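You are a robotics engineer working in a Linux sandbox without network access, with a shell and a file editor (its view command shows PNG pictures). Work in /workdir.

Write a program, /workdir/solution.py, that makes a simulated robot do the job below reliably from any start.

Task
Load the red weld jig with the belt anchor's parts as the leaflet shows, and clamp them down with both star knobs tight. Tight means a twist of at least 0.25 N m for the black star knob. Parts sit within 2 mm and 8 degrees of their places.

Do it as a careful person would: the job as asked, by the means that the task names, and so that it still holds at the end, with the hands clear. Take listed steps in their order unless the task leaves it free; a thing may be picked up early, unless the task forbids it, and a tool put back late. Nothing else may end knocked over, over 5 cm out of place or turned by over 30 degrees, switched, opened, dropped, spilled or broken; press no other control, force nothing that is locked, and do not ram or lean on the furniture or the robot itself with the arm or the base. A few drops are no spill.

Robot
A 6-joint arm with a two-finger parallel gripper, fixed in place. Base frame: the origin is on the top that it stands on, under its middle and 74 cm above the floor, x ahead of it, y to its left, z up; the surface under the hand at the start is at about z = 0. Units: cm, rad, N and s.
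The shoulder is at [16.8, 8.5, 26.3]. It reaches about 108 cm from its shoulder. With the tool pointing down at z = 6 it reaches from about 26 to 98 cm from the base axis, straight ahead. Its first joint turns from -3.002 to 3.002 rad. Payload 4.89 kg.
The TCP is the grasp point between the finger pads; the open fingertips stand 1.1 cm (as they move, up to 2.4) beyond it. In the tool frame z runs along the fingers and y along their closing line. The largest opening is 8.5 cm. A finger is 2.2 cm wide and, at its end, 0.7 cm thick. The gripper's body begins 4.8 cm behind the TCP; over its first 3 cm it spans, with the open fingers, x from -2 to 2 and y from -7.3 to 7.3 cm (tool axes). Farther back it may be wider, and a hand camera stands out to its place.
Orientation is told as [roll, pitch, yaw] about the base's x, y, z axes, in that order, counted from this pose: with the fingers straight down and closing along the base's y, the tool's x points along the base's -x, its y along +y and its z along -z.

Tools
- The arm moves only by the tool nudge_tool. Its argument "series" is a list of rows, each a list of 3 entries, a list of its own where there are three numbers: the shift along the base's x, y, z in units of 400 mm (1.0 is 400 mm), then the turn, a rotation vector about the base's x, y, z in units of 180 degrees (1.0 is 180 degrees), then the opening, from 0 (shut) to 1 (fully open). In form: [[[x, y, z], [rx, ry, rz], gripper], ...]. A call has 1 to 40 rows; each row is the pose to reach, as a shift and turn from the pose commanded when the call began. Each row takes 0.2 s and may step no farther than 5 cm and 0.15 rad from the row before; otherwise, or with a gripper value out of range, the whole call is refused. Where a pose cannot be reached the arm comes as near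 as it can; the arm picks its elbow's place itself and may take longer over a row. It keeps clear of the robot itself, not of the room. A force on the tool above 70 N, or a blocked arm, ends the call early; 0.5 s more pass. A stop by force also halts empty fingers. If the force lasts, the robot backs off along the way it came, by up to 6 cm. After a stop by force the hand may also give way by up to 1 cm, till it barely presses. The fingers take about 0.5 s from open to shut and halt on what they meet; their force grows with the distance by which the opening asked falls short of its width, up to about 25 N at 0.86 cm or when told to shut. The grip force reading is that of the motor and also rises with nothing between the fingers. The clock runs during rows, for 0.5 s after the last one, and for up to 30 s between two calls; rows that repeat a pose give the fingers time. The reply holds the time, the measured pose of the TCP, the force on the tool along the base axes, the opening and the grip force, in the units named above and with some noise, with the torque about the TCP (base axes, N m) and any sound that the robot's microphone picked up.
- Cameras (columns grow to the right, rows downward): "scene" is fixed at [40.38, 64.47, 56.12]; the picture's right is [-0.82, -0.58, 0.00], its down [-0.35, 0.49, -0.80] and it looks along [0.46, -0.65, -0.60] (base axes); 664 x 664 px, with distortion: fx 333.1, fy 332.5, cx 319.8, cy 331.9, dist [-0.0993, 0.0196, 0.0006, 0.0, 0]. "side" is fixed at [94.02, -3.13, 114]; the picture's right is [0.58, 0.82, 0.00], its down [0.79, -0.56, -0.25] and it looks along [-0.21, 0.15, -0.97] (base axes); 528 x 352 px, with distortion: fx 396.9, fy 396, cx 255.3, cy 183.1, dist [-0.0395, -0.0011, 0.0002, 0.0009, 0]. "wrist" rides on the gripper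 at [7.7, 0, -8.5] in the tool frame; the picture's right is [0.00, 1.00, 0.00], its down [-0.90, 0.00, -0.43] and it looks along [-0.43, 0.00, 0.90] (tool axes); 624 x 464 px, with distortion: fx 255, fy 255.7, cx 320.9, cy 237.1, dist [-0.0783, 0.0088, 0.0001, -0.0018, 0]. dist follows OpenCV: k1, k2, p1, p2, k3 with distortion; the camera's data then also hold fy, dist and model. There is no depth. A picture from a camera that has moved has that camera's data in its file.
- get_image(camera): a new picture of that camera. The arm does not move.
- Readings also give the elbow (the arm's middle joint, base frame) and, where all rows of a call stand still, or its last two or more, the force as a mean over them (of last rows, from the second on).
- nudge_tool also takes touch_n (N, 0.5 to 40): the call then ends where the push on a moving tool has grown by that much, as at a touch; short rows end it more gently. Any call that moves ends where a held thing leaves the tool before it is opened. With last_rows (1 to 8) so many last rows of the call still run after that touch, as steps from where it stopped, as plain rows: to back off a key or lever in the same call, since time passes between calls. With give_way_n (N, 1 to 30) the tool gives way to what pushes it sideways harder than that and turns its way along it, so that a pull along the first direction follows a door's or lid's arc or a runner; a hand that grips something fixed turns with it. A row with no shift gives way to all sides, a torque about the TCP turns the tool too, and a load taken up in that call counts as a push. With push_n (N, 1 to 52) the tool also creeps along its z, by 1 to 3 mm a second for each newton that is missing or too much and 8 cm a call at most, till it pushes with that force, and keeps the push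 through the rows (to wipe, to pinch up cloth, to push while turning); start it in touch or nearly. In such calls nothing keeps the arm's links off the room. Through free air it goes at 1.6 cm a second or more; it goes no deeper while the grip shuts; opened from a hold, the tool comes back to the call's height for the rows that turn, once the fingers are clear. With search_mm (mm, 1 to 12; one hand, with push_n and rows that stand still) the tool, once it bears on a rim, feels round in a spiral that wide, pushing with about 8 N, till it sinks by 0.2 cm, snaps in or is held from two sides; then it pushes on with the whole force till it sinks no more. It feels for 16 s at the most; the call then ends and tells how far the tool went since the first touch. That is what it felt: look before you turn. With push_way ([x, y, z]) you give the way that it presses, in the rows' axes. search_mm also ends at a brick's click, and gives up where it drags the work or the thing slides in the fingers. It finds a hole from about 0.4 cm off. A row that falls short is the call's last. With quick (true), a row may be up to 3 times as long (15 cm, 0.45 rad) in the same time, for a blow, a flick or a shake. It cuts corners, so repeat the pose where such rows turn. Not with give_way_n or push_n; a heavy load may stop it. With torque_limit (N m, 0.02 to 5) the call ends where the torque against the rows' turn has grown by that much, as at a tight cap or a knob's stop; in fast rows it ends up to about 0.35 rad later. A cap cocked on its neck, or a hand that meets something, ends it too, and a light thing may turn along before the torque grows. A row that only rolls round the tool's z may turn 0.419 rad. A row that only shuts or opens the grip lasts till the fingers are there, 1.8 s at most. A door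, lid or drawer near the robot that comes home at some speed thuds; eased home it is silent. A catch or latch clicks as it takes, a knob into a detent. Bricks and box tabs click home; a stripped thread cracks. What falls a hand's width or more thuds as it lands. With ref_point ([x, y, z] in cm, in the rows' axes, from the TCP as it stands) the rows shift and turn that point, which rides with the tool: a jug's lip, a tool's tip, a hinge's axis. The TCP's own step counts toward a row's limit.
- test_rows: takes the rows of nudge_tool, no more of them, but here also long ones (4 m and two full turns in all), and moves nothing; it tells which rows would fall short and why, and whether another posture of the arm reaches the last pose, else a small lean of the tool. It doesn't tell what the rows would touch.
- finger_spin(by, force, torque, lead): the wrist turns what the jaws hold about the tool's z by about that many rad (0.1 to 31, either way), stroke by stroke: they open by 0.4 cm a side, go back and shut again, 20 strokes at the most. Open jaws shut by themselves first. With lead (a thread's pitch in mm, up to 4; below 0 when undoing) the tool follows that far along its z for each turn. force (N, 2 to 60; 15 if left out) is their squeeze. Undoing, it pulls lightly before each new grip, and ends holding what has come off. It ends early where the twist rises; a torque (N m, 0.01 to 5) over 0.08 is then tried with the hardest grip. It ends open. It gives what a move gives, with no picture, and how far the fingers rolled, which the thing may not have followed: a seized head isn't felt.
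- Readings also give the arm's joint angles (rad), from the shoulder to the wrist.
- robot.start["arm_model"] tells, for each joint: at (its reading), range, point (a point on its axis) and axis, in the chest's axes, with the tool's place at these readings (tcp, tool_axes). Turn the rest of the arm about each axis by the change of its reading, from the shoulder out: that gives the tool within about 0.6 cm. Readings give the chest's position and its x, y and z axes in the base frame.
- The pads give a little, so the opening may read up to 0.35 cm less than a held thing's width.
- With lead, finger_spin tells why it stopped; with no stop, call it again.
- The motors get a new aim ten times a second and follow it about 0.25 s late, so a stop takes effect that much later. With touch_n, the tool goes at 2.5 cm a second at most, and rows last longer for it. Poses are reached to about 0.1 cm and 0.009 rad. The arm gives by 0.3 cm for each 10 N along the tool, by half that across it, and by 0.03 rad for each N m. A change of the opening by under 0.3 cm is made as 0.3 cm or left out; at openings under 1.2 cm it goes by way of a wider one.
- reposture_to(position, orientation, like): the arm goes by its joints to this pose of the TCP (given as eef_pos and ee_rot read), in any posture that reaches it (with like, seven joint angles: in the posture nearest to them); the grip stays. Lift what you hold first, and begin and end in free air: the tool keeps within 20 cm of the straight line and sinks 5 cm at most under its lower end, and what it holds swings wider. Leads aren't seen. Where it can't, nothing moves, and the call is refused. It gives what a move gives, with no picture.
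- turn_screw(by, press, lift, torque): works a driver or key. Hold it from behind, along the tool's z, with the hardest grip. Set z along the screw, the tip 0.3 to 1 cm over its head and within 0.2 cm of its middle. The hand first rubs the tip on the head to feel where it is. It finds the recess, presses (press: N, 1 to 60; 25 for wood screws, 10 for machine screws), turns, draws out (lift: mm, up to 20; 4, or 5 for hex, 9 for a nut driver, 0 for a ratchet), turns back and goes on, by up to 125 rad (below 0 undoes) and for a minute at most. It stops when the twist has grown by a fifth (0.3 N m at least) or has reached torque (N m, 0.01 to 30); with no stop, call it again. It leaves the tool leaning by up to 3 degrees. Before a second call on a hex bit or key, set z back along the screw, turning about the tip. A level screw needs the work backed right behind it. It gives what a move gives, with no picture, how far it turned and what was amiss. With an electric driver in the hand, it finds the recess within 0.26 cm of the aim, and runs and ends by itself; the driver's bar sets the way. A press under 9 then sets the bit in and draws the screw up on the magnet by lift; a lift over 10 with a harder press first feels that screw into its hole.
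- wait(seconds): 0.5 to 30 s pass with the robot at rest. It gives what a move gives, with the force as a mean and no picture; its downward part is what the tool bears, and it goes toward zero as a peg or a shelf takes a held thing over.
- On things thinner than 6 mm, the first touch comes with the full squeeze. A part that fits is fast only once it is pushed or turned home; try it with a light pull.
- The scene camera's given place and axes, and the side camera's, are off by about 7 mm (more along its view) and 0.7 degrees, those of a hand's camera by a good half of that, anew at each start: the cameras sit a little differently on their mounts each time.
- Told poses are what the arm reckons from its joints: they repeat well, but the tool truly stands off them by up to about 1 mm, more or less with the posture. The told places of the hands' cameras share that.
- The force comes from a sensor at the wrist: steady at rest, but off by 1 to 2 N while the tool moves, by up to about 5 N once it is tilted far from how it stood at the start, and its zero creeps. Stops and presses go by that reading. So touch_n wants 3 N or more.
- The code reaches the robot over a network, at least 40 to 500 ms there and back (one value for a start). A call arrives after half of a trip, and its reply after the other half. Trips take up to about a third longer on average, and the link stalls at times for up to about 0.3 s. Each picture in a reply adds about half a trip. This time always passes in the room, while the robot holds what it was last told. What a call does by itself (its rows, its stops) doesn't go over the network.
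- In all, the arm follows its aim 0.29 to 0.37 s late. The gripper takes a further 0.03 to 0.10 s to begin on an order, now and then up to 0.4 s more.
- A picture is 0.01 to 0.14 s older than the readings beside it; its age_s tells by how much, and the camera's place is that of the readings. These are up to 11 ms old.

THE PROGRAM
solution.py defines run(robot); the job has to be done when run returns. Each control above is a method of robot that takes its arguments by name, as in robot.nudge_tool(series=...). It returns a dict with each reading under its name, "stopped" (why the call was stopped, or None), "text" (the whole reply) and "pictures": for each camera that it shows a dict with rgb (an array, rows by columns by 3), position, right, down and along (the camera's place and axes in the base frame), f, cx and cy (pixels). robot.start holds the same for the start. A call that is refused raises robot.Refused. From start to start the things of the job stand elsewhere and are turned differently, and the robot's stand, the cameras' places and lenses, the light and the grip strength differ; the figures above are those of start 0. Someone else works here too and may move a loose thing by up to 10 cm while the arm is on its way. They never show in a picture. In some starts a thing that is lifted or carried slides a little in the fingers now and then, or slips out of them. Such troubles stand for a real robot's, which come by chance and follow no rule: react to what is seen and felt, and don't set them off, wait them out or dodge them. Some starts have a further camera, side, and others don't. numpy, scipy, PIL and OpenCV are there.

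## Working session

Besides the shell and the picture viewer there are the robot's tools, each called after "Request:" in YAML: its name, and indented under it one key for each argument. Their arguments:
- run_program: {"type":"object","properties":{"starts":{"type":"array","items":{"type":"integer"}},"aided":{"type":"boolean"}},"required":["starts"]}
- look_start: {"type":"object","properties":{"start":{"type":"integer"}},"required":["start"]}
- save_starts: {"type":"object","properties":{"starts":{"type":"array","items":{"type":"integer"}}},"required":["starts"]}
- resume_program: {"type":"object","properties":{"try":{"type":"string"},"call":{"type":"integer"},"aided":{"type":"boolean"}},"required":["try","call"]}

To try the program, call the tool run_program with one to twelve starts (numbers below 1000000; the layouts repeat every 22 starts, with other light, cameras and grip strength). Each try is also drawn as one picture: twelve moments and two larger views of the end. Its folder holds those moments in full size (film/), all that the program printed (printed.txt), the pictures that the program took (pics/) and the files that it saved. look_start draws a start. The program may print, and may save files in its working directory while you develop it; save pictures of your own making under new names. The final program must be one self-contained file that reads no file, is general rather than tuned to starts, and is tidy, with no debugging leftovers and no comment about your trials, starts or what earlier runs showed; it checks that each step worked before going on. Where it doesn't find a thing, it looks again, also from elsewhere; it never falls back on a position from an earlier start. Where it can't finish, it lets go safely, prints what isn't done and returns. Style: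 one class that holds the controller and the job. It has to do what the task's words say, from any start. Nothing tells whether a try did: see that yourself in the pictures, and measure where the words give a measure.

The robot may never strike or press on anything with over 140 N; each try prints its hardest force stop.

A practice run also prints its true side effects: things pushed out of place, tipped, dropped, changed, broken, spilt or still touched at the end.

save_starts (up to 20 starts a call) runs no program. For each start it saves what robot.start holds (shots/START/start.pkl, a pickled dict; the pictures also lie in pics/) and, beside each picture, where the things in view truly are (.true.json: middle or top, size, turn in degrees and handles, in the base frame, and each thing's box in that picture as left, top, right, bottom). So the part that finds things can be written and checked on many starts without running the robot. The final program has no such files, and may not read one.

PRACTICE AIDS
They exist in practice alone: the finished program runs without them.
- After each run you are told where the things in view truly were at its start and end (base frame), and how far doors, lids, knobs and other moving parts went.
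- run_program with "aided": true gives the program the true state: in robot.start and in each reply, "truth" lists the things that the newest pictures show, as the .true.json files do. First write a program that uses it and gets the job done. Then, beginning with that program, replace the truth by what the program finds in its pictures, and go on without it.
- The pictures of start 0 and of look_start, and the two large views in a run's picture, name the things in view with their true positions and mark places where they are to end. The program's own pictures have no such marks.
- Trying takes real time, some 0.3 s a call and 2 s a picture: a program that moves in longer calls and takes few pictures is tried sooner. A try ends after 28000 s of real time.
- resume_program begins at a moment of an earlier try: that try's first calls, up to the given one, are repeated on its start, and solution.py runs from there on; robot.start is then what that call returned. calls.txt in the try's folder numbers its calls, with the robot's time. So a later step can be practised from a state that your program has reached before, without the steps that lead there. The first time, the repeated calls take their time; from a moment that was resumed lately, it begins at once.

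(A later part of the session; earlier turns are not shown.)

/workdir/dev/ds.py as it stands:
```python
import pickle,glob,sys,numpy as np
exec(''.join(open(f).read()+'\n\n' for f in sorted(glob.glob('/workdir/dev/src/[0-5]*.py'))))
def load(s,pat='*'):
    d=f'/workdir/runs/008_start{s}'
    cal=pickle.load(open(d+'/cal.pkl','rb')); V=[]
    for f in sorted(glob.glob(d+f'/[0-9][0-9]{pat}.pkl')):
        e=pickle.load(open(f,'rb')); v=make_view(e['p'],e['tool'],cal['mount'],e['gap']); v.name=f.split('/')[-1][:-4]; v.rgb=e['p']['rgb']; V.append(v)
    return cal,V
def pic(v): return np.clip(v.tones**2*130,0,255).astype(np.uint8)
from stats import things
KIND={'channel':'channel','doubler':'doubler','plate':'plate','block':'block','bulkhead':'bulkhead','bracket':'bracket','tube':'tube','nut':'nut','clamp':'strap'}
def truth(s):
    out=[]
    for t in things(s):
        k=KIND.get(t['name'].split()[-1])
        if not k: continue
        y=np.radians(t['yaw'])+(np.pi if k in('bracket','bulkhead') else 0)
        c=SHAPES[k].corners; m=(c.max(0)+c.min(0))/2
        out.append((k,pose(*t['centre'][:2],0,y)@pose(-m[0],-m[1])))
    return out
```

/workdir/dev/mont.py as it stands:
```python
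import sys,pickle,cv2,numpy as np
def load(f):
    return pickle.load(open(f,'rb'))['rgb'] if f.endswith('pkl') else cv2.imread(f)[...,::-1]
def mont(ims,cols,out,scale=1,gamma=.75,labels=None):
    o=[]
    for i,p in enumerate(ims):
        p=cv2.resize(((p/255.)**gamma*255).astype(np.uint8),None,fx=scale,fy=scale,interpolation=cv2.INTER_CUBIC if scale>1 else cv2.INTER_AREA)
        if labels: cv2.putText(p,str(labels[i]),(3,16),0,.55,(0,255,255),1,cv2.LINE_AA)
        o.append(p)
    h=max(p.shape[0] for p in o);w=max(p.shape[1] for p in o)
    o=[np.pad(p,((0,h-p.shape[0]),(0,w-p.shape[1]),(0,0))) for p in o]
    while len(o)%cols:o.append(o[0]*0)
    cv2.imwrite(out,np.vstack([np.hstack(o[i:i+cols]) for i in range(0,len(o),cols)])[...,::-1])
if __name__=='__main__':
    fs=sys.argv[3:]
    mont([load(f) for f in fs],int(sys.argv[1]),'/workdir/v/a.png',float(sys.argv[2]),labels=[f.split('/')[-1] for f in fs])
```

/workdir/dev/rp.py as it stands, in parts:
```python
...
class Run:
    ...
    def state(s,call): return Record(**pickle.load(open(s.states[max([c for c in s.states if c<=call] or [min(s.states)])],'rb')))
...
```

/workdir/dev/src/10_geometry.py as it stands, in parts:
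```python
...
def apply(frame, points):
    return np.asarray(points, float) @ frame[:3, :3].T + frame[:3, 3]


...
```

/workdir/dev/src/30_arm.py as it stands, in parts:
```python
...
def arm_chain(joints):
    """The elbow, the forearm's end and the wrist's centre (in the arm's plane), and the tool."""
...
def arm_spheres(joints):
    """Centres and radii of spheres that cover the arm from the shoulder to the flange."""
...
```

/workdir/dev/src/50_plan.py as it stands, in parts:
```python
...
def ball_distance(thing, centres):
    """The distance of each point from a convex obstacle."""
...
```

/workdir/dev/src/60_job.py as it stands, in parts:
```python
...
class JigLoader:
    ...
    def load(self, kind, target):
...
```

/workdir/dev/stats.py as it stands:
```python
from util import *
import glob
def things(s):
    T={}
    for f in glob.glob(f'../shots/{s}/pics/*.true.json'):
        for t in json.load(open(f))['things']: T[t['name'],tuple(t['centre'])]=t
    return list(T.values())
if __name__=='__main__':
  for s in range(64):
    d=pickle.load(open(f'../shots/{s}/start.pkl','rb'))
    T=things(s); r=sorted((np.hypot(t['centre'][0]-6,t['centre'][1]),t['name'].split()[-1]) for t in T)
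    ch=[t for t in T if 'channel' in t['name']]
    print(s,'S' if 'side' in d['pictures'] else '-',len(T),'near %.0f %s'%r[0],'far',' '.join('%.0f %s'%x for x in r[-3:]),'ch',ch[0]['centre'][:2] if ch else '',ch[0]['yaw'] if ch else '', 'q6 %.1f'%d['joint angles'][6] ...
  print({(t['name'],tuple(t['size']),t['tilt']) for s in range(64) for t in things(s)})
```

```bash
cd /workdir; cat dev/src/40_vision.py dev/src/45_detect.py
```

```text
# ----------------------------------------------------------------------------------------------
# Pictures
# ----------------------------------------------------------------------------------------------

def camera_pose(picture):
    frame = np.eye(4)
    axes = np.array([picture["right"], picture["down"], picture["along"]], float).T
    frame[:3, :3] = Rotation.from_matrix(axes).as_matrix()
    frame[:3, 3] = picture["position"]
    return frame


def make_view(picture, tool, mount, gap):
    """A hand-camera picture without its distortion, with the pixels that the hand leaves free."""
    rgb = np.asarray(picture["rgb"])
    size = (int(rgb.shape[1] * 1.14), int(rgb.shape[0] * 1.1))
    focal, centre = float(picture["f"]), np.array(size) / 2
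    lens = np.array([[focal, 0, picture["cx"]], [0, picture.get("fy", focal), picture["cy"]], [0, 0, 1]])
    ideal = np.array([[focal, 0, centre[0]], [0, focal, centre[1]], [0, 0, 1]])
    u, v = cv2.initUndistortRectifyMap(lens, np.array(picture.get("dist", np.zeros(5)), float), None,
                                       ideal, size, cv2.CV_32FC1)
    image = cv2.remap(rgb, u, v, cv2.INTER_CUBIC, borderMode=cv2.BORDER_REPLICATE).astype(np.float32)
    framed = (u > 2) & (v > 2) & (u < rgb.shape[1] - 3) & (v < rgb.shape[0] - 3)
    view = Record(tool=tool, camera=tool @ mount, focal=focal, centre=centre, framed=framed, gap=gap,
                  hand=hand_shape(round(max(gap, 0.0), 1)))
    fingers = outline(view, view.hand.solids[:-1], inv(mount))
    view.free = framed & (cv2.dilate(fingers, np.ones((15, 15), np.uint8)) == 0)
    level = np.median(image[view.free])
    view.tones = cv2.GaussianBlur(np.sqrt((image + 2) / (level + 2)), (0, 0), 0.6)
    red, green, blue = cv2.split(np.log(cv2.GaussianBlur(image, (0, 0), 0.9) + 6))
    view.colours = np.dstack([green, red - green, blue - green])
    return view


def project(view, points):
    """Pixels of points that are given in the camera's frame."""
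    return points[..., :2] / np.maximum(points[..., 2:], 0.5) * view.focal + view.centre


def pixels(view, points):
    return project(view, apply(inv(view.camera), points))


def on_plane(view, uv, height):
    """Where the rays through these pixels meet the level plane at this height."""
    uv = np.asarray(uv, float)
    rays = np.concatenate([(uv - view.centre) / view.focal, np.ones_like(uv[..., :1])], -1)
    rays = rays @ view.camera[:3, :3].T
    eye = view.camera[:3, 3]
    return eye + rays * (height - eye[2]) / np.minimum(rays[..., 2:], -1e-3)


def sample(image, uv):
    """The image's nearest values at these pixels, zero outside it."""
    u, v = np.rint(uv[..., 0]).astype(int), np.rint(uv[..., 1]).astype(int)
    inside = (u >= 0) & (v >= 0) & (u < image.shape[1]) & (v < image.shape[0])
    values = image[v * inside, u * inside]
    values[~inside] = 0
    return values


def fill(canvas, uv, value):
    hull = cv2.convexHull(np.rint(np.clip(uv, -60000, 60000) * 16).astype(np.int32))
    cv2.fillConvexPoly(canvas, hull, value, cv2.LINE_8, 4)


def outline(view, solids, relative):
    """The mask of solids whose pose in the camera's frame is given."""
    mask = np.zeros(view.framed.shape, np.uint8)
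    for solid in solids:
        corners = apply(relative, solid.corners)
        ends = np.array([corners[list(edge[:2])] for edge in solid.edges])
        cut = ends[(ends[:, 0, 2] > 1) != (ends[:, 1, 2] > 1)]
        share = (1 - cut[:, :1, 2]) / (cut[:, 1:, 2] - cut[:, :1, 2])
        points = np.vstack([corners[corners[:, 2] > 1], cut[:, 0] + share * (cut[:, 1] - cut[:, 0])])
        if len(points) > 2:
            fill(mask, project(view, points), 1)
    return mask


def visible_edges(view, body, relative, covers=()):
    """The body's edge samples that show in the view, and their weights (contours count most).

    relative is the body's pose in the camera's frame; covers are other things, as (shape, pose).
    """
    eye = inv(relative)[:3, 3]
    sight = eye - body.points
    one, two = (sight * body.one).sum(1) > 0, (sight * body.two).sum(1) > 0
    points = apply(relative, body.points)
    shown = ((one != two) | (one & two & body.sharp)) & (points[:, 2] > 3)
    index = np.nonzero(shown & sample(view.framed, project(view, points)))[0]
    place = view.camera @ relative
    blockers = [(body.planes, np.eye(4)), (view.hand.planes[:-1] - [0, 0, 0, 0.06], inv(view.tool) @ place)]
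    blockers += [(cover.planes, inv(at) @ place) for cover, at in covers]
    for planes, frame in blockers:
        if len(index):
            index = index[~hidden(planes, apply(frame, body.lifted[index]), apply(frame, eye))]
    return index, np.where(one != two, 1.0, 0.6)[index]


def match_edges(view, body, relative, index, reach):
    """Seeks the picture's edge beside each sample: its pixel, normal, offset and strength."""
    uv = project(view, apply(relative, body.points[index]))
    along = unit(project(view, apply(relative, body.points[index] + 0.05 * body.tangents[index])) - uv)
    normal = along[:, ::-1] * [-1, 1]
    steps = np.arange(-reach - 1, reach + 1.01, 0.5)
    line = uv[:, None] + steps[:, None] * normal[:, None]
    profile = sum(cv2.remap(view.tones, (line + k * along[:, None]).astype(np.float32), None,
                            cv2.INTER_LINEAR) for k in (-1, 0, 1)) / 3
    slope = norm(profile[:, 2:] - profile[:, :-2], axis=2)
    before, here, after = slope[:, :-2], slope[:, 1:-1], slope[:, 2:]
    steps = steps[2:-2]
    merit = ((here > before) & (here >= after)) * np.minimum(here, 0.25) * np.exp(-(steps / reach) ** 2)
    best = np.arange(len(index)), merit.argmax(1)
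    curve = np.minimum(before[best] - 2 * here[best] + after[best], -1e-6)
    offset = steps[best[1]] + 0.25 * (before[best] - after[best]) / curve
    offset = np.where(merit[best] > 0, offset, reach)
    strength = np.minimum(here[best] / 0.06, 1) ** 2 * (merit[best] > 0)
    return uv + offset[:, None] * normal, normal, offset, strength


def fit_edges(views, body, relatives, spread, reaches, covers=()):
    """Fits a body's edges to the views.

    relatives(x) gives the body's pose in each view's camera frame, and x starts at zero with the
    given spread. Returns x and the share of the visible edges that the pictures bear out.
    """
    x, prior = np.zeros(len(spread)), np.diag(2 / np.array(spread, float) ** 2)
    support = 0.0
    for turn, reach in enumerate(reaches):
        frames = relatives(x)
        nudged = [relatives(x + 1e-4 * axis) for axis in np.eye(len(x))]
        if turn % 3 == 0:
            shown = [visible_edges(view, body, frame, covers) for view, frame in zip(views, frames)]
        rows = []
        for k, (view, (index, weight)) in enumerate(zip(views, shown)):
            if len(index) > 5:
                found, normal, offset, strength = match_edges(view, body, frames[k], index, reach)
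                misses = [((project(view, apply(each[k], body.points[index])) - found) * normal).sum(1)
                          for each in nudged]
                rows.append(np.column_stack([offset, strength, weight, (misses + offset).T / 1e-4]))
        if not rows:
            return x, 0.0
        rows = np.vstack(rows)
        (offset, strength, weight), slopes = rows[:, :3].T, rows[:, 3:]
        step = np.zeros(len(x))
        for scale in (0.8, 0.5, 0.35, 0.35):
            trust = strength * weight / (1 + ((slopes @ step - offset) / (scale * reach)) ** 2) ** 2
            step = np.linalg.solve(slopes.T @ (trust[:, None] * slopes) + prior,
                                   slopes.T @ (trust * offset) - prior @ x)
        x = x + step
        support = np.average(strength * np.exp(-((slopes @ step - offset) / 1.1) ** 2), weights=weight)
    return x, support


def fit_resting(views, body, place, reaches=(4, 3, 2, 2, 1.5, 1.5), covers=(), spread=(1, 1, 0.3)):
    """Refines the place of a body that can only slide and turn on a level top."""
    def moved(x):
        return pose(*place[:3, 3]) @ pose(x[0], x[1], 0, x[2]) @ pose(*-place[:3, 3]) @ place

    cameras = [inv(view.camera) for view in views]
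    x, support = fit_edges(views, body, lambda x: [camera @ moved(x) for camera in cameras],
                           spread, reaches, covers)
    return moved(x), support


def wood_tint(view):
    """The bench top's two colour ratios: the commonest yellowish ones within the arm's reach."""
    rows, columns = np.nonzero(view.free[::3, ::3])
    places = on_plane(view, np.column_stack([columns, rows]) * 3, 0)
    tints = view.colours[rows * 3, columns * 3, 1:][norm(places[:, :2] - SHOULDER[:2], axis=1) < 100]
    warmth = tints[:, 0] - tints[:, 1]
    return np.median(tints[warmth > 0.8 * np.percentile(warmth, 85)], axis=0)


def find_jig(view, tint):
    """The jig's place from its red plate, or None."""
    redness = (view.colours[..., 1:] - tint).sum(2)
    red = ((redness > 0.22) & (view.colours[..., 2] - tint[1] > 0.08) & view.free).astype(np.uint8)
    red = cv2.morphologyEx(red, cv2.MORPH_OPEN, np.ones((3, 3), np.uint8))
    found = []
    for contour in cv2.findContours(red, cv2.RETR_EXTERNAL, cv2.CHAIN_APPROX_NONE)[0]:
        if len(contour) < 60:
            continue
        rim = on_plane(view, contour[:, 0], 1.3)[:, :2].astype(np.float32)
        middle, (a, b), angle = cv2.minAreaRect(rim)
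        if abs(max(a, b) - 30) < 4 and abs(min(a, b) - 18.8) < 4:
            for turn in (0, np.pi):
                guess = pose(*middle, 0, np.radians(angle + 90 * (b > a)) + turn) @ pose(0, 0.6)
                found.append(fit_resting([view], JIG, guess, (6, 5, 4, 3, 2, 2, 1.5), spread=(3, 3, 0.3)))
    place, support = max(found, key=lambda each: each[1], default=(None, 0))
    return place if support > 0.35 else None


def calibrate(views, mount, jig):
    """Fits the camera's place on the hand, together with the jig's, to views from all sides."""
    def relatives(x):
        return [inv(view.tool @ mount @ twist(x[:6])) @ jig @ pose(x[6], x[7], 0, x[8]) for view in views]

    x, support = fit_edges(views, JIG, relatives, [0.4] * 3 + [0.01] * 3 + [2, 2, 0.1],
                           (12, 9, 7, 5, 4, 3, 2, 2, 1.5, 1.5))
    return mount @ twist(x[:6]), jig @ pose(x[6], x[7], 0, x[8]), support
LEAST_MERIT, SURE_MERIT = 0.3, 0.35


def find_leaflet(views, jig, tint):
    """The leaflet's place behind the jig, from its pale margin against the wood, or None."""
    slope = [(0.53 * t, 0.85 * t) for t in np.linspace(1, 28, 10)]
    along = np.linspace(-20, 20, 15)
    on = [(x, 0.3, 0.5) for x in along] + [(s * 20.2, *at) for s in SIDES for at in slope]
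    off = [(x, -1, 0) for x in along] + [(s * 22.2, *at) for s in SIDES for at in [(-1, 0), (0, 0), *slope]]
    guesses = [jig @ pose(x, y, 0, yaw) for x in range(-16, 17) for y in np.arange(10, 29, 0.7)
               for yaw in np.arange(-0.35, 0.36, 0.035)]
    points = np.array([apply(guess, on + off) for guess in guesses], np.float32)
    merit = 0
    for view in views:
        level, red, blue = cv2.split(view.colours - np.float32([np.median(view.colours[view.free, 0]), *tint]))
        paper = np.where((blue - red > 0.15) & (red < 0) & (level > -0.4), 1, -1) * view.free
        votes = sample(paper, pixels(view, points))
        merit += votes[:, :len(on)].sum(1) - votes[:, len(on):].sum(1)
    place, support = fit_resting(views, LEAFLET, guesses[merit.argmax()], (8, 6, 4, 3, 2, 2), spread=(2, 2, 0.1))
    return place if support > 0.25 else None


def ramp(values, low, high):
    return np.clip((values - low) / (high - low), 0, 1)


def silhouette(view, body, place):
    return outline(view, body.solids, inv(view.camera) @ place) > 0


def grown(mask, width):
    return cv2.dilate(mask.astype(np.uint8), np.ones((2 * width + 1,) * 2, np.uint8)) > 0


def read_bench(view, tint, jig, fixtures):
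    """Notes where the view shows the bench top, and how much each pixel there looks like a part."""
    view.fixtures = fixtures
    covered = outline(view, [BENCH], inv(view.camera) @ jig) == 0
    for body, place in fixtures:
        covered |= silhouette(view, body, place)
    covered = covered.astype(np.uint8)
    centres, radii = arm_spheres(joints_for(view.tool, False))
    for centre, radius in zip(apply(inv(view.camera), centres), radii):
        if centre[2] > radius + 4:
            ball = centre + 1.15 * radius * unit(rod(0, 0, 1, -0.6, 0.6).corners)
            fill(covered, project(view, ball), 1)
    view.bench = view.free & ~grown(covered, 2)
    level, red, blue = cv2.split(view.colours - np.float32([0, *tint]))
    wooden = view.bench & (abs(red) < 0.07) & (abs(blue) < 0.09)
    for _ in range(3):
        sums = cv2.resize(np.dstack([level * wooden, wooden]), None, fx=1 / 4, fy=1 / 4, interpolation=cv2.INTER_AREA)
        sums = cv2.GaussianBlur(sums, (0, 0), 3) + 0.02 * cv2.GaussianBlur(sums, (0, 0), 12) + 1e-9
        shade = level - cv2.resize(sums[..., 0] / sums[..., 1], level.shape[::-1])
        wooden &= shade > -0.17
    copper = ramp(red, 0.07, 0.2) * ramp(blue + 1.8 * red, -0.15, 0.05)
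    yellow = ramp(-blue, 0.12, 0.35) * (1 - copper) * ramp(shade, -1.9, -1.3)
    plain = (1 - copper) * (1 - yellow)
    neutral = ramp(blue - red, 0.08, 0.28)
    glare = 0.8 * ramp(shade, 0.14, 0.3)
    view.looks = {
        "copper": np.maximum(copper, glare * (1 - yellow) * (1 - neutral)),
        "yellow": np.maximum(yellow, glare * (1 - copper) * (1 - neutral) * ramp(-blue, 0, 0.1)),
        "ring": plain * np.maximum(neutral, ramp(-shade, 0.5, 0.9)) * cv2.dilate(neutral * ramp(shade, -1.2, -0.7), np.ones((9, 9))),
        "steel": plain * np.maximum(neutral, 0.7 * ramp(-shade, 0.1, 0.45)) * ramp(shade, -2.2, -1.0),
        "black": plain * np.maximum(neutral * ramp(-shade, 0.1, 0.5), ramp(-shade, 0.35, 0.9))}


def coloured(kind, place):
    """The part's colour and the shape that shows it: a standing tube's side only mirrors the bench."""
    if kind == "tube" and place[2, 2] > 0.9:
        return Record(colour="ring", body=TUBE_TOP)
    return Record(colour=COLOURS[kind], body=SHAPES[kind])


def best_overlays(view, kind, rest, evidence, blob):
    """Slides the part's outline over a blob at each yaw: the best few as (gain, place)."""
    body = coloured(kind, rest).body
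    corners = apply(rest, body.corners)
    height = corners[:, 2].mean()
    period = 2 * np.pi / (REPEATS[kind] if rest[2, 2] > 0.9 else 1)
    count = int(period * min(norm(corners[:, :2], axis=1).max(), 7) / 0.65) or 1
    rows, columns = np.nonzero(blob)
    anchor = on_plane(view, [columns.mean(), rows.mean()], height)
    found = []
    for yaw in np.arange(count) * period / count:
        place = pose(*anchor[:2], 0, yaw) @ rest
        outlines = [pixels(view, apply(place, solid.corners)) for solid in body.solids]
        corner = np.floor(np.vstack(outlines).min(0))
        size = (np.vstack(outlines).max(0) - corner + 2).astype(int)
        if size.max() > 600:
            continue
        template = np.zeros(size[::-1], np.float32)
        for uv in outlines:
            fill(template, uv - corner, 1)
        if template.sum() > 4 * len(rows):
            continue
        low = np.array([columns.min(), rows.min()]) - size * 2 // 3
        span = np.array([np.ptp(columns), np.ptp(rows)]) + size * 4 // 3 + 2
        window = cv2.warpAffine(evidence, np.float32([[1, 0, -low[0]], [0, 1, -low[1]]]), span)
        _, gain, _, at = cv2.minMaxLoc(cv2.matchTemplate(window, template, cv2.TM_CCORR))
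        middle = on_plane(view, pixels(view, anchor) + low + at - corner, height)
        found.append((gain, pose(*middle[:2], 0, yaw) @ rest))
    peaks = [each for k, each in enumerate(found) if each[0] >= max(found[k - 1][0], found[(k + 1) % len(found)][0])]
    return sorted(peaks, key=lambda each: -each[0])[:4]


def propose(view, kinds, taken, toppled):
    """Rough (kind, place) guesses for the blobs that no known part accounts for."""
    tries = [(kind, rest) for kind in kinds
             for rest in [np.eye(4), *[lying(kind, down) for down, _ in TOPPLES[kind] if toppled]]]
    guesses = []
    for colour in sorted({coloured(*each).colour for each in tries}):
        evidence = np.float32((2 * view.looks[colour] - 1) * (view.bench & ~taken))
        for _ in range(3):
            solid = cv2.morphologyEx(np.uint8(evidence > 0.1), cv2.MORPH_OPEN, np.ones((3, 3), np.uint8))
            count, labels, stats, middles = cv2.connectedComponentsWithStats(solid)
            for label in range(1, count):
                per_cm = view.focal / apply(inv(view.camera), on_plane(view, middles[label], 1))[2]
                if per_cm < 3.5 or stats[label, cv2.CC_STAT_AREA] < 1.3 * per_cm ** 2:
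                    continue
                found = [(gain, kind, place) for kind, rest in tries if coloured(kind, rest).colour == colour
                         for gain, place in best_overlays(view, kind, rest, evidence, labels == label)]
                if not found:
                    evidence[labels == label] = 0
                    continue
                most, kind, place = max(found, key=lambda each: each[0])
                guesses += [each[1:] for each in found if each[0] >= 0.75 * most]
                evidence[grown(silhouette(view, SHAPES[kind], place), 2)] = 0
    return guesses


def in_sight(view, body, place, taken):
    """The share of the body's edges that the view shows against the bare bench."""
    points = apply(inv(view.camera) @ place, body.points)
    return np.mean(sample(view.bench & ~taken, project(view, points)) & (points[:, 2] > 3))


def likeness(view, kind, place, taken):
    """How well the part's outline fits a blob of its colour, from 0 to 1."""
    mask = silhouette(view, SHAPES[kind], place)
    width = int(0.5 * view.focal / norm(place[:3, 3] - view.camera[:3, 3]))
    inside = silhouette(view, coloured(kind, place).body, place) & view.bench & ~taken
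    around = grown(mask, width + 2) & ~grown(mask, 1) & view.bench & ~taken
    looks = view.looks[coloured(kind, place).colour]
    return looks[inside].sum() / (inside.sum() + 3) - looks[around].sum() / (around.sum() + 3)


def covered_by(view, parts):
    mask = np.zeros(view.free.shape, bool)
    for part in parts:
        mask |= silhouette(view, SHAPES[part.kind], part.place)
    return grown(mask, 2)


def same_place(kind, one, other, slack=0.7):
    """Whether two poses put the part's body in the same place, the same way up."""
    corners = SHAPES[kind].corners
    return abs(one[2, 2] - other[2, 2]) < 0.5 and norm(apply(one, corners)[:, None] - apply(other, corners), axis=2).min(1).max() < slack


def overlap(one, other):
    """Whether two parts would share the same room."""
    return norm((one.place - other.place)[:2, 3]) < 1.5 or any(
        distance(SHAPES[a.kind].planes, apply(inv(a.place) @ b.place, SHAPES[b.kind].points)).min() < -0.1
        for a, b in ((one, other), (other, one)))


def examine(views, taken, kind, place):
    """Fits a guess to the views that show it: the part with its merit, or None if none shows it."""
    body = SHAPES[kind]
    shares = np.array([in_sight(view, body, place, mask) for view, mask in zip(views, taken)])
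    if shares.max() < 0.45:
        return None
    seeing = [(view, mask) for view, mask, share in zip(views, taken, shares) if share > 0.3]

    def match(at):
        return np.average([likeness(view, kind, at, mask) for view, mask in seeing], weights=shares[shares > 0.3])

    if match(place) < 0.2:
        return Record(kind=kind, place=place, merit=0.0)
    covers = views[0].fixtures
    place, support = fit_resting([view for view, _ in seeing], body, place, covers=covers)
    if len(seeing) > 1:
        support = np.mean([fit_resting([view], body, place, (2, 1.5), covers, (0.1, 0.1, 0.02))[1]
                           for view, _ in seeing])
    return Record(kind=kind, place=place, merit=support * match(place), seen=shares.sum())


def find_parts(views, wanted, known, toppled):
    """Seeks parts of the wanted kinds (a list with repeats) beside the known ones; if toppled, in any way up."""
    taken = [covered_by(view, known) for view in views]
    guesses = []
    for view, mask in zip(views, taken):
        for kind, place in propose(view, sorted(set(wanted)), mask, toppled):
            if not any(kind == other and same_place(kind, place, at) for other, at in guesses):
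                guesses.append((kind, place))
    candidates = [examine(views, taken, *guess) for guess in guesses]
    candidates = [part for part in candidates if part and part.merit > LEAST_MERIT]
    wanted, found = list(wanted), []
    for part in sorted(candidates, key=lambda part: -part.merit * part.seen ** 0.15):
        if part.kind in wanted and not any(overlap(part, other) for other in found + known):
            wanted.remove(part.kind)
            found.append(part)
    return found


def is_gone(view, part, others):
    """Whether the view shows the part's place without the part."""
    taken = covered_by(view, others)
    return (in_sight(view, SHAPES[part.kind], part.place, taken) > 0.7
            and norm((view.camera - part.place)[:3, 3]) < 45 and likeness(view, part.kind, part.place, taken) < 0.25)


def fit_hold(view, mount, grip):
    """The held part's pose in the tool's frame, and how well the view bears it out."""
    pivot = pose(0, 0, fingertip(grip.width) - 0.6)

    def slid(x, start):
        return pivot @ twist(x) @ inv(pivot) @ start

    def fit(start, reaches, spread):
        x, support = fit_edges([view], SHAPES[grip.kind], lambda x: [inv(mount) @ slid(x, start)], spread, reaches)
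        return slid(x, start), support

    kept = fit(grip.hold, (3, 2, 2, 1.5), (0.05, 0.05, 0.02, 0.002, 0.004, 0.004))
    slides = [(0, 0, 0)] + [(x, z, pitch) for x in (-0.35, 0.35) for z in (0, 0.4) for pitch in (-0.15, 0, 0.15)]
    if kept[1] < 0.6:
        slides += [(x, z, pitch) for x in (-0.8, 0, 0.8) for z in (0, 0.8) for pitch in (-0.4, -0.2, 0, 0.2, 0.4)]
    moved = max((fit(slid([x, 0, z, 0, pitch, 0], grip.hold), (6, 4, 3, 2, 2, 1.5), (0.3, 0.06, 0.3, 0.005, 0.1, 0.02))
                 for x, z, pitch in slides), key=lambda each: each[1])
    return moved if moved[1] > kept[1] + 0.08 else kept


def fit_seat(view, kind, place, covers):
    """How far (x, y, z, yaw) a loaded part stands off its place, and how well the view bears that out."""
    def fit(start):
        return fit_edges([view], SHAPES[kind], lambda x: [inv(view.camera) @ pose(*x[:3]) @ start @ pose(yaw=x[3])],
                         (0.1, 0.1, 0.1, 0.05), (4, 3, 2, 2, 1.5), covers)

    yaws = np.arange(6) * np.pi / 18 if kind == "knob" else [0]
    return max((fit(place @ pose(yaw=yaw)) for yaw in yaws), key=lambda each: each[1])
```

```bash
cd /workdir; cat dev/src/90_debug.py dev/rp.py dev/sm.py dev/plan1.py; ls runs; ls runs/013_start12 | head -30; ls dev/worlds; ls shots | wc -l
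```

```text
import pickle, time, traceback, copy
np.set_printoptions(precision=2, suppress=True, linewidth=200)
LOG = open('log.txt', 'w'); T0 = time.time(); CALLS = [0]; NV = [0]; ME = []
def log(*a):
    print('[%d t%.0f r%.0f]' % (CALLS[0], ME[0].reading.get('t', 0) if ME else 0, time.time() - T0), *a, file=LOG, flush=True)
def six(T): return '%s %s' % (T[:3, 3].round(2), (rotation_vector(T) * 57.3).round(1))
class Spy:
    def __init__(s, r): s.r = r; s.start = r.start; s.Refused = r.Refused
    def __getattr__(s, n):
        def f(**k):
            CALLS[0] += 1; o = getattr(s.r, n)(**k)
            if n != 'get_image' and (o['stopped'] or n != 'nudge_tool' or 'reach' in o['text'] or 'sound' in o['text'].lower() or 'heard' in o['text']):
                log('  !', n, ' '.join(l for l in o['text'].split('\n') if not l.startswith(('joint', 'elbow', 'chest', 't:', 'ee_rot'))).replace('the force on the tool changed by as much as was asked; the commanded pose now lies on the row\'s line, as far along as the tool got', 'TOUCH').replace('; the commanded pose is now the measured one', '')[:600])
            elif n == 'nudge_tool' and 'touch_n' in k: log('  guarded end F', o['ft_force'], 'gap', o['finger_gap'])
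            return o
        return f
def wrapf(name, show):
    f = globals()[name]
    def g(*a, **k):
        o = f(*a, **k); show(o, *a, **k); return o
    globals()[name] = g
def overlay(view, items, name):
    im = np.clip(view.tones * 150, 0, 255).astype(np.uint8); im = cv2.resize(im, None, fx=2, fy=2, interpolation=cv2.INTER_CUBIC)
    for body, rel, col in items:
        for q in project(view, apply(rel, body.points[visible_edges(view, body, rel)[0]])): cv2.circle(im, tuple(np.rint(q * 2 + .5).astype(int)), 1, col, -1)
    cv2.imwrite('o%03d_%s.jpg' % (NV[0], name), im[..., ::-1])
def s_hold(o, view, mount, grip):
    log('  hold', grip.kind, 'sup %.2f' % o[1], 'd', (o[0] - grip.hold)[:3, 3], (rotation_vector(o[0] @ inv(grip.hold)) * 57.3).round(1), 'gap', view.gap)
    overlay(view, [(SHAPES[grip.kind], inv(mount) @ o[0], (255, 0, 0))], 'hold')
wrapf('fit_hold', s_hold)
def s_seat(o, view, kind, place, covers):
    x, sup = o; log('  seat', kind, x[:3], 'yaw %.1f sup %.2f' % (57.3 * x[3], sup))
    overlay(view, [(SHAPES[kind], inv(view.camera) @ pose(*x[:3]) @ place @ pose(yaw=x[3]), (255, 0, 0))], 'seat')
wrapf('fit_seat', s_seat)
wrapf('find_parts', lambda o, views, wanted, known, toppled: log('  find', wanted if len(wanted) < 6 else len(wanted), '->', [(p.kind, p.place[:2, 3].round(1).tolist(), round(float(p.merit), 2), *([] if p.place[2, 2] > .9 else ['DOWN', (-p.place[2, :3]).round(1).tolist()])) for p in o]))
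def s_ex(o, views, taken, kind, place):
    if traceback.extract_stack()[-3].name not in ('find_parts', '<listcomp>'):
        log('  seen', kind, o and ('%.2f' % o.merit, (o.place - place)[:2, 3], round(57.3 * yaw_of(o.place @ inv(place)), 1)))
        if o: overlay(views[0], [(SHAPES[kind], inv(views[0].camera) @ o.place, (255, 0, 0))], 'seen')
wrapf('examine', s_ex)
class Debug(JigLoader):
    def state(s): return {k: v for k, v in s.__dict__.items() if k not in ('robot', 'reading')}
    def look(s):
        v = JigLoader.look(s); NV[0] = CALLS[0]
        pickle.dump(dict(tool=v.tool, mount=s.mount, gap=v.gap, hold=s.held and s.held.hold, held=s.held and s.held.kind, loose=[(p.kind, p.place) for p in s.loose], loaded=[(p.kind, p.place) for p in s.loaded]), open('v%03d.pkl' % NV[0], 'wb')); return v
    def load(s, kind, target):
        n = len(s.loaded); pickle.dump(s.state(), open('st%02d_c%d.pkl' % (n, CALLS[0]), 'wb'))
        if n == 0: pickle.dump(dict(jig=s.jig, leaflet=s.leaflet, parts=[(p.kind, p.place) for p in s.loose]), open('world.pkl', 'wb'))
        log('LOAD', n, kind); return JigLoader.load(s, kind, target)
    def pick(s, part, grip):
        T = part.place @ inv(grip.hold)
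        log(' pick', part.kind, part.place[:2, 3], 'lean %.0f w %.1f skew %.1f gap %.1f cost %.1f' % (57.3 * np.arccos(min(1, -T[2, 2])), grip.width, grip.skew, grip.lift.gap, grip.cost), 'direct' if grip.direct else 'park')
        o = JigLoader.pick(s, part, grip); log(' picked', o, 'gap', s.reading['finger_gap'], 'F', s.reading['ft_force']); return o
    def sight_jig(s, view):
        j = JigLoader.sight_jig(s, view); log('  jig', six(inv(s.jig) @ j)); return j
    def recover(s):
        log(' SLIP', s.held.kind, 'in jig', (inv(s.jig) @ s.tool)[:3, 3]); return JigLoader.recover(s)
    def lower(s, path):
        c = CALLS[0]; o = JigLoader.lower(s, path); log('  lower', o, 'calls', CALLS[0] - c, 'left %.2f' % ((s.tool - path[-1])[2, 3] - .12), 'aside', inv(s.jig)[:2, :3] @ (s.tool - path[-1])[:3, 3]); return o
    def park(s, target=None):
        log(' park'); return JigLoader.park(s, target)
    def let_go(s, gap):
        if s.held: log('  let go at', six(inv(s.jig) @ s.tool @ s.held.hold), 'F', s.reading['ft_force'], 'gap %.1f' % gap)
        return JigLoader.let_go(s, gap)
def run(robot):
    spy = Spy(robot)
    if RESUME and 'wrist' not in robot.start.get('pictures', {}): spy.start = dict(robot.start, pictures=robot.get_image(camera='wrist')['pictures'])
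    j = Debug(spy); ME.append(j)
    try:
        if RESUME:
            j.__dict__.update(pickle.load(open(RESUME, 'rb'))); CALLS[0] = int(RESUME.split('_c')[-1][:-4])
            for kind, target in PLAN[len(j.loaded):]: j.load(kind, target)
        else: j.work()
    except BaseException:
        log(traceback.format_exc()); print(traceback.format_exc().strip().split('\n')[-1])
    log('END')
from ds import *
import json,os
from mont import mont
class U(pickle.Unpickler):
    def find_class(s,m,n): return super().find_class(m,n)
class Run:
    def __init__(s,name):
        s.d=glob.glob(f'/workdir/runs/{name}')[0]; s.calls=[int(os.path.basename(f)[1:-4]) for f in sorted(glob.glob(s.d+'/v[0-9]*.pkl'))]
        s.pics=sorted(f for f in glob.glob(s.d+'/pics/*_wrist.png') if '/000_' not in f)
        s.states={int(f.split('_c')[-1][:-4]):f for f in glob.glob(s.d+'/st*.pkl')}
    def state(s,call): return Record(**pickle.load(open(s.states[max([c for c in s.states if c<=call] or [min(s.states)])],'rb')))
    def view(s,call,bench=True):
        e=pickle.load(open(s.d+'/v%03d.pkl'%call,'rb')); st=s.state(call)
        if 'p' in e: p=e['p']
        else:
            f=s.pics[len(s.pics)-len(s.calls)+s.calls.index(call)]; p=json.load(open(f[:-4]+'.json')); p['rgb']=cv2.imread(f)[...,::-1].copy()
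        v=make_view(p,e['tool'],st.mount,e['gap']); v.e=e
        if bench: read_bench(v,st.tint,st.jig,[(JIG,st.jig),(EASEL,st.leaflet),(STAND,np.eye(4))])
        return v
def over(v,items,centre=None,half=70,scale=3):
    im=cv2.resize(np.clip(v.tones*150,0,255).astype(np.uint8),None,fx=scale,fy=scale,interpolation=cv2.INTER_CUBIC)
    for k,pl in items:
        rel=inv(v.camera)@pl; b=SHAPES[k] if isinstance(k,str) else k
        for q in project(v,apply(rel,b.points[visible_edges(v,b,rel)[0]])): cv2.circle(im,tuple(np.rint((q+.5)*scale-.5).astype(int)),1,(255,0,0),-1)
    if centre is None: return im
    c=(pixels(v,np.array(centre,float))*scale).astype(int); h=half*scale; im=cv2.copyMakeBorder(im,h,h,h,h,0); c=np.clip(c,0,np.array(im.shape[1::-1])-2*h)
    return im[c[1]:c[1]+2*h,c[0]:c[0]+2*h]
def show(ims,cols=4,scale=1): mont(ims,cols,'/workdir/v/a.png',scale,gamma=1)
def desc(p): return '%s %s yaw %.0f down %s m%.2f'%(p.kind,p.place[:2,3].round(1),57.3*yaw_of(p.place),(-p.place[2,:3]).round(1),p.merit)
import sys,re,glob
# compact digest of a run's log: only what is out of the ordinary
for name in sys.argv[1:]:
  for d in sorted(glob.glob(f'/workdir/runs/{name}')):
    L=open(d+'/log.txt').read().replace('np.float64','').replace('array','').split('\n'); print('==',d.split('/')[-1],L[-2][:30]); cur=''; sup={'seen':[],'hold':[],'seat':[]}
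    for i,l in enumerate(L):
        m=re.match(r'\[(\d+) t\d+ r\d+\] +(.*)',l)
        if not m:
            if 'Error' in l or 'Trouble:' in l: print('   ',l[:200])
            continue
        c,t=m.groups(); o=None; num=lambda s:[float(x) for x in re.findall(r'-?\d+\.?\d*(?:e-?\d+)?',s)]
        if t.startswith('LOAD'): cur=t[5:]
        elif t.startswith('find'): o=t if not re.match(r'find \d',t) else 'find %s -> %d min %.2f'%(t.split()[1],t.count("('"),min(num(x)[2] for x in t.split("('")[1:]) if "('" in t else 0)
        elif t.startswith('pick '): o=t if 'park' in t else None
        elif t.startswith(('SLIP','picked False','park')): o=t.split(' F ')[0] if t!='park' else None
        elif t.startswith('seen'):
            n=num(t); sup['seen'].append(n[0] if n else 0); o=t if not n or n[0]<.45 else None
        elif t.startswith('hold'):
            n=num(t); sup['hold'].append(n[0]); o=t if n[0]<.5 or max(map(abs,n[1:4]))>.35 or max(map(abs,n[4:7]))>3 else None
        elif t.startswith('seat'):
            n=num(t); sup['seat'].append(n[4]); o=t if n[4]<.6 or max(map(abs,n[:3]))>.12 or abs(n[3])>3 else None
        elif t.startswith('lower'): o=t if num(t)[0]>1 or 'False' in t else None
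        elif t.startswith('!'):
            if 'finger_spin' in t: o='spin '+t[t.index('fingers rolled')+15:][:90] if 'stopped' in t else None
            elif 'left the tool' not in t and ('TOUCH' not in t or 'heard' in t or 'stops so' in t): o=t[:260]
        if o: print(' ',c,cur,'|',re.sub(r' +',' ',o)[:230])
    print('  min',{k:min(v,default=0) for k,v in sup.items()})
from ds import *
import time
def simulate(w,verbose=True):
    room=make_room(w['jig'],w['leaflet']); loose=[Record(kind=k,place=p) for k,p in w['parts']]; loaded=[]; out=[]
    for k,t in PLAN:
        T=w['jig']@t; best=None
        for p in [p for p in loose if p.kind==k]:
            things=[obstacle(SHAPES[o.kind],o.place) for o in loose+loaded if o is not p]
            g=choose_grip(p,T,room,things)
            if best is None or (g and (best[0] is None or g.cost<best[0].cost)): best=g,p
        if best is None: out.append(k+' absent'); continue
        g,p=best; loose=[o for o in loose if o is not p]; loaded.append(Record(kind=k,place=T)); r=np.hypot(p.place[0,3]-6,p.place[1,3])
        if g is None: out.append('%s r%.0f NONE'%(k,r))
        elif g.cost>2.1: out.append('%s r%.0f c%.1f lean%.0f w%.1f%s'%(k,r,g.cost,np.degrees(np.arccos(min(1,-(p.place@inv(g.hold))[2,2]))),g.width,'' if g.direct else ' PARK%.1f'%g.skew))
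    return out
if __name__=='__main__':
  for s in map(int,sys.argv[1:]):
    t=time.time(); o=simulate(pickle.load(open(f'worlds/{s}.pkl','rb'))); print(s,'%.0fs'%(time.time()-t),'; '.join(o),flush=True)
003_start0
004_start0
007_start22
008_start0
008_start1
008_start10
008_start2
008_start3
008_start4
008_start5
008_start6
008_start7
008_start8
008_start9
009_start1
010_start1
010_start11
011_start1
012_start1
013_start11
013_start12
013_start13
014_start12
calls.txt
film
film.png
log.txt
o025_seen.jpg
o032_hold.jpg
o037_seat.jpg
o039_seen.jpg
o046_hold.jpg
o051_seat.jpg
o053_seen.jpg
o062_seen.jpg
o069_hold.jpg
o074_seat.jpg
o076_seen.jpg
o083_hold.jpg
o088_seat.jpg
o090_seen.jpg
o097_hold.jpg
o102_seat.jpg
o104_seen.jpg
o111_hold.jpg
o116_seat.jpg
o118_seen.jpg
o125_hold.jpg
o133_seat.jpg
o135_seen.jpg
o142_hold.jpg
o150_seat.jpg
o152_seen.jpg
0.pkl
1.pkl
10.pkl
2.pkl
3.pkl
4.pkl
5.pkl
6.pkl
7.pkl
8.pkl
9.pkl
64
```

```bash
cd /workdir; tail -20 runs/013_start12/log.txt | cut -c1-400; ls runs/013_start12/film runs/014_start12 runs/014_start12/film; tail -5 runs/014_start12/log.txt | cut -c1-600; cat runs/014_start12/printed.txt | tail -20; cat dev/ds.py
```

```text
          ~~~~~~^^
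  File "solution.py", line 1540, in work
    self.load(kind, target)
    ~~~~~~~~~^^^^^^^^^^^^^^
  File "solution.py", line 1598, in load
    log('LOAD', n, kind); return JigLoader.load(s, kind, target)
                                 ~~~~~~~~~~~~~~^^^^^^^^^^^^^^^^^
  File "solution.py", line 1529, in load
    if self.pick(part, grip):
       ~~~~~~~~~^^^^^^^^^^^^
  File "solution.py", line 1602, in pick
    o = JigLoader.pick(s, part, grip); log(' picked', o, 'gap', s.reading['finger_gap'], 'F', s.reading['ft_force']); return o
  File "solution.py", line 1410, in pick
    self.move(straight(self.tool, above, 1.5))
    ~~~~~~~~~^^^^^^^^^^^^^^^^^^^^^^^^^^^^^^^^^
  File "solution.py", line 1240, in move
    raise Trouble("the arm stopped on its way")
<run_path>.Trouble: the arm stopped on its way

[239 t610 r872] END
runs/013_start12/film:
00_0s.png
01_29s.png
02_70s.png
03_99s.png
04_143s.png
05_182s.png
06_219s.png
07_275s.png
08_346s.png
09_434s.png
10_510s.png
11_610s.png

runs/014_start12:
calls.txt
film
film.png
printed.txt
solution.py

runs/014_start12/film:
00_0s.png
01_29s.png
02_70s.png
03_99s.png
04_143s.png
05_182s.png
06_219s.png
07_275s.png
08_346s.png
09_434s.png
10_510s.png
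11_615s.png
t: 607.5 eef_pos: [74.87, 69.23, 3.75] ee_rot: [0.0, -0.424, 0.211] joint angles: [0.698, 1.391, 0.0, 0.489, 2.257, 1.765, 0.45] the upper arm leant on something, up to 52 N hardest press of base, trunk or arm so far: 52 N
t: 609.3 eef_pos: [74.88, 69.22, 3.74] ee_rot: [0.0, -0.424, 0.211] mean force: [0.16, 0.24, 0.03] joint angles: [0.698, 1.391, 0.0, 0.489, 2.258, 1.765, 0.45] the upper arm leant on something, up to 52 N hardest press of base, trunk or arm so far: 52 N
t: 611.0 eef_pos: [74.88, 69.21, 3.74] ee_rot: [0.0, -0.424, 0.211] mean force: [0.16, 0.2, 0.01] joint angles: [0.698, 1.391, 0.0, 0.489, 2.258, 1.765, 0.45] the upper arm leant on something, up to 52 N hardest press of base, trunk or arm so far: 52 N
t: 612.8 eef_pos: [74.88, 69.21, 3.74] ee_rot: [0.0, -0.424, 0.211] mean force: [0.15, 0.18, 0.04] joint angles: [0.698, 1.391, 0.0, 0.489, 2.258, 1.765, 0.45] the upper arm leant on something, up to 52 N hardest press of base, trunk or arm so far: 52 N
t: 615.1 eef_pos: [72.84, 67.12, 7.14] ee_rot: [-0.004, -0.419, 0.211] mean force: [0.18, 0.29, -0.1] joint angles: [0.695, 1.23, 0.0, 0.73, 2.335, 1.765, 0.447] the upper arm leant on something, up to 52 N hardest press of base, trunk or arm so far: 52 N
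import pickle,glob,sys,numpy as np
exec(''.join(open(f).read()+'\n\n' for f in sorted(glob.glob('/workdir/dev/src/[0-5]*.py'))))
def load(s,pat='*'):
    d=f'/workdir/runs/008_start{s}'
    cal=pickle.load(open(d+'/cal.pkl','rb')); V=[]
    for f in sorted(glob.glob(d+f'/[0-9][0-9]{pat}.pkl')):
        e=pickle.load(open(f,'rb')); v=make_view(e['p'],e['tool'],cal['mount'],e['gap']); v.name=f.split('/')[-1][:-4]; v.rgb=e['p']['rgb']; V.append(v)
    return cal,V
def pic(v): return np.clip(v.tones**2*130,0,255).astype(np.uint8)
from stats import things
KIND={'channel':'channel','doubler':'doubler','plate':'plate','block':'block','bulkhead':'bulkhead','bracket':'bracket','tube':'tube','nut':'nut','clamp':'strap'}
def truth(s):
    out=[]
    for t in things(s):
        k=KIND.get(t['name'].split()[-1])
        if not k: continue
        y=np.radians(t['yaw'])+(np.pi if k in('bracket','bulkhead') else 0)
        c=SHAPES[k].corners; m=(c.max(0)+c.min(0))/2
        out.append((k,pose(*t['centre'][:2],0,y)@pose(-m[0],-m[1])))
    return outtail: cannot open 'runs/014_start12/log.txt' for reading: No such file or directory
```

View /workdir/runs/013_start12/film.png

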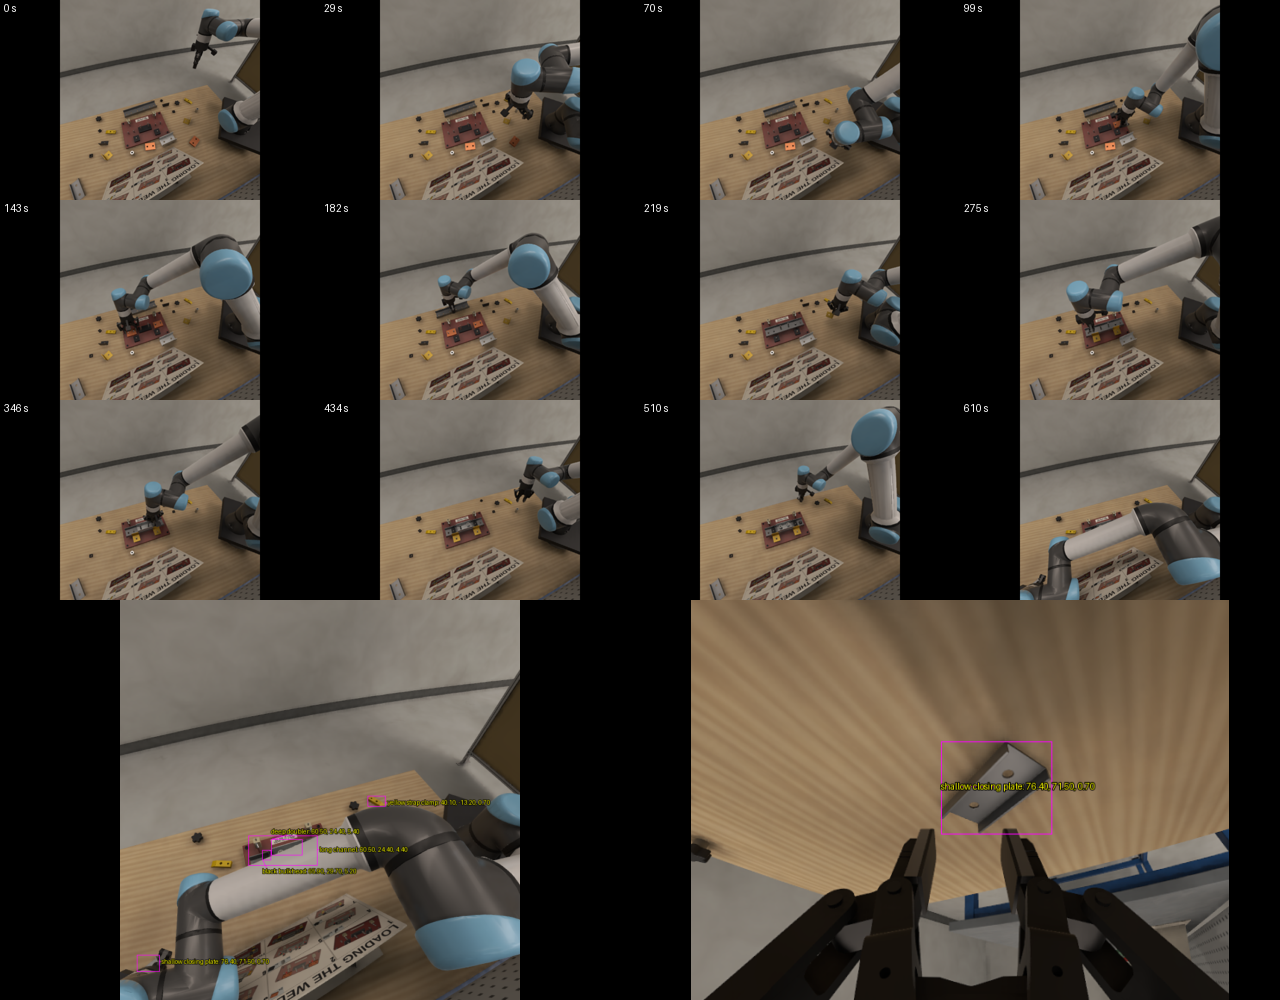

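```bash
cd /workdir/dev; cat > t7.py <<'E'
from rp import *
np.set_printoptions(precision=2,suppress=True,linewidth=200)
r=Run('013_start12'); st=r.state(238)
j=np.array([0.698,1.391,0.489,2.257,1.765,0.45])
c,rad=arm_spheres(j)
print(arm_chain(j)[0], arm_chain(j)[3][:3,3])
for n,t in zip(('pole','peg','easel'),st.room.furniture):
    d=ball_distance(t,c)-rad; print(n,d.round(1)[:20])
print(apply(inv(st.leaflet),c[:16]))
print(st.leaflet, st.jig)
E
python3 t7.py; python3 - <<'E'
import pickle
s=pickle.load(open('/workdir/shots/12/start.pkl','rb'))
print(s['arm_model']); print(s['text'][:1500])
E
```

```text
[38.04 26.87 33.9 ] [74.83 69.14  3.56]
pole [18.1 21.4 24.8 28.2 31.6 34.9 38.3 41.7 45.  48.4 51.8 55.2 54.9 52.6 52.2 53.8 55.7 58.9 62.1 65.4]
peg [ 9.4  9.7 10.  10.4 10.7 11.  11.3 11.7 12.  12.3 12.6 13.  11.  15.9 20.9 25.9 27.8 28.1 28.4 28.7]
easel [31.8 28.2 24.5 20.8 17.1 13.4  9.8  6.1  4.5  2.6  2.3  2.9  2.1  2.9  7.  11.1 13.  13.2 13.3 13.5]
[[-58.04  24.26  26.3 ]
 [-54.36  23.31  26.99]
 [-50.68  22.36  27.68]
 [-47.    21.41  28.37]
 [-43.32  20.46  29.06]
 [-39.64  19.52  29.75]
 [-35.96  18.57  30.45]
 [-32.28  17.62  31.14]
 [-28.59  16.67  31.83]
 [-24.91  15.72  32.52]
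 [-21.23  14.77  33.21]
 [-17.55  13.82  33.9 ]
 [-17.25  14.98  33.9 ]
 [-18.5   10.14  33.9 ]
 [-19.75   5.3   33.9 ]
 [-21.     0.46  33.9 ]]
[[ 0.58 -0.81  0.   50.61]
 [ 0.81  0.58  0.   43.7 ]
 [ 0.    0.    1.    0.  ]
 [ 0.    0.    0.    1.  ]] [[ 0.71 -0.71  0.   60.38]
 [ 0.71  0.71  0.   24.29]
 [ 0.    0.    1.    0.  ]
 [ 0.    0.    0.    1.  ]]
{'at': [-0.79343, -0.18186, 0.0, 2.04727, 1.86506, 1.57097, -0.795], 'range': [[-2.96706, 2.96706], [-1.65806, 1.95477], [0.0, 0.0], [0.03491, 2.86234], [-1.15192, 4.76475], [-2.96706, 2.96706], [-3.05433, 3.05433]], 'point': [[6.0, 0.0, 0.0], [15.84, 9.68, 0.0], [15.84, 9.68, 0.0], [1.11, 5.97, 41.8], [27.42, -20.77, 30.42], [36.47, -11.86, 30.42], [43.48, -18.98, 20.41]], 'axis': [[0.0, 0.0, 1.0], [0.7128, 0.7014, 0.0], [0.0, 0.0, 0.0], [0.7128, 0.7014, 0.0], [-0.7128, -0.7014, 0.0], [-0.7014, 0.7128, 0.0004], [-0.0004, 0.0002, -1.0]], 'slides': [False, False, False, False, False, False, False], 'tcp': [43.47, -18.98, 6.21], 'tool_axes': [[-1.0, -0.0016, 0.0004], [-0.0016, 1.0, 0.0002], [-0.0004, 0.0002, -1.0]]}
t: 0.0
eef_pos: [43.47, -18.95, 32.5]
ee_rot: [0.0, 0.0, 0.0]
ft_force: [0.0, 0.0, 0.0]
ft_torque: [0.0, 0.0, 0.0]
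finger_gap: 8.51
finger_force: 0.1
joint angles: [-0.794, -0.182, 0.0, 2.047, 1.866, 1.571, -0.796]
elbow: [1.09, 6.09, 68.09]
chest position: [0.04, 0.08, 26.28]
chest axes: [[1.0, -0.0017, 0.0], [0.0017, 1.0, 0.0], [0.0, 0.0, 1.0]]
```

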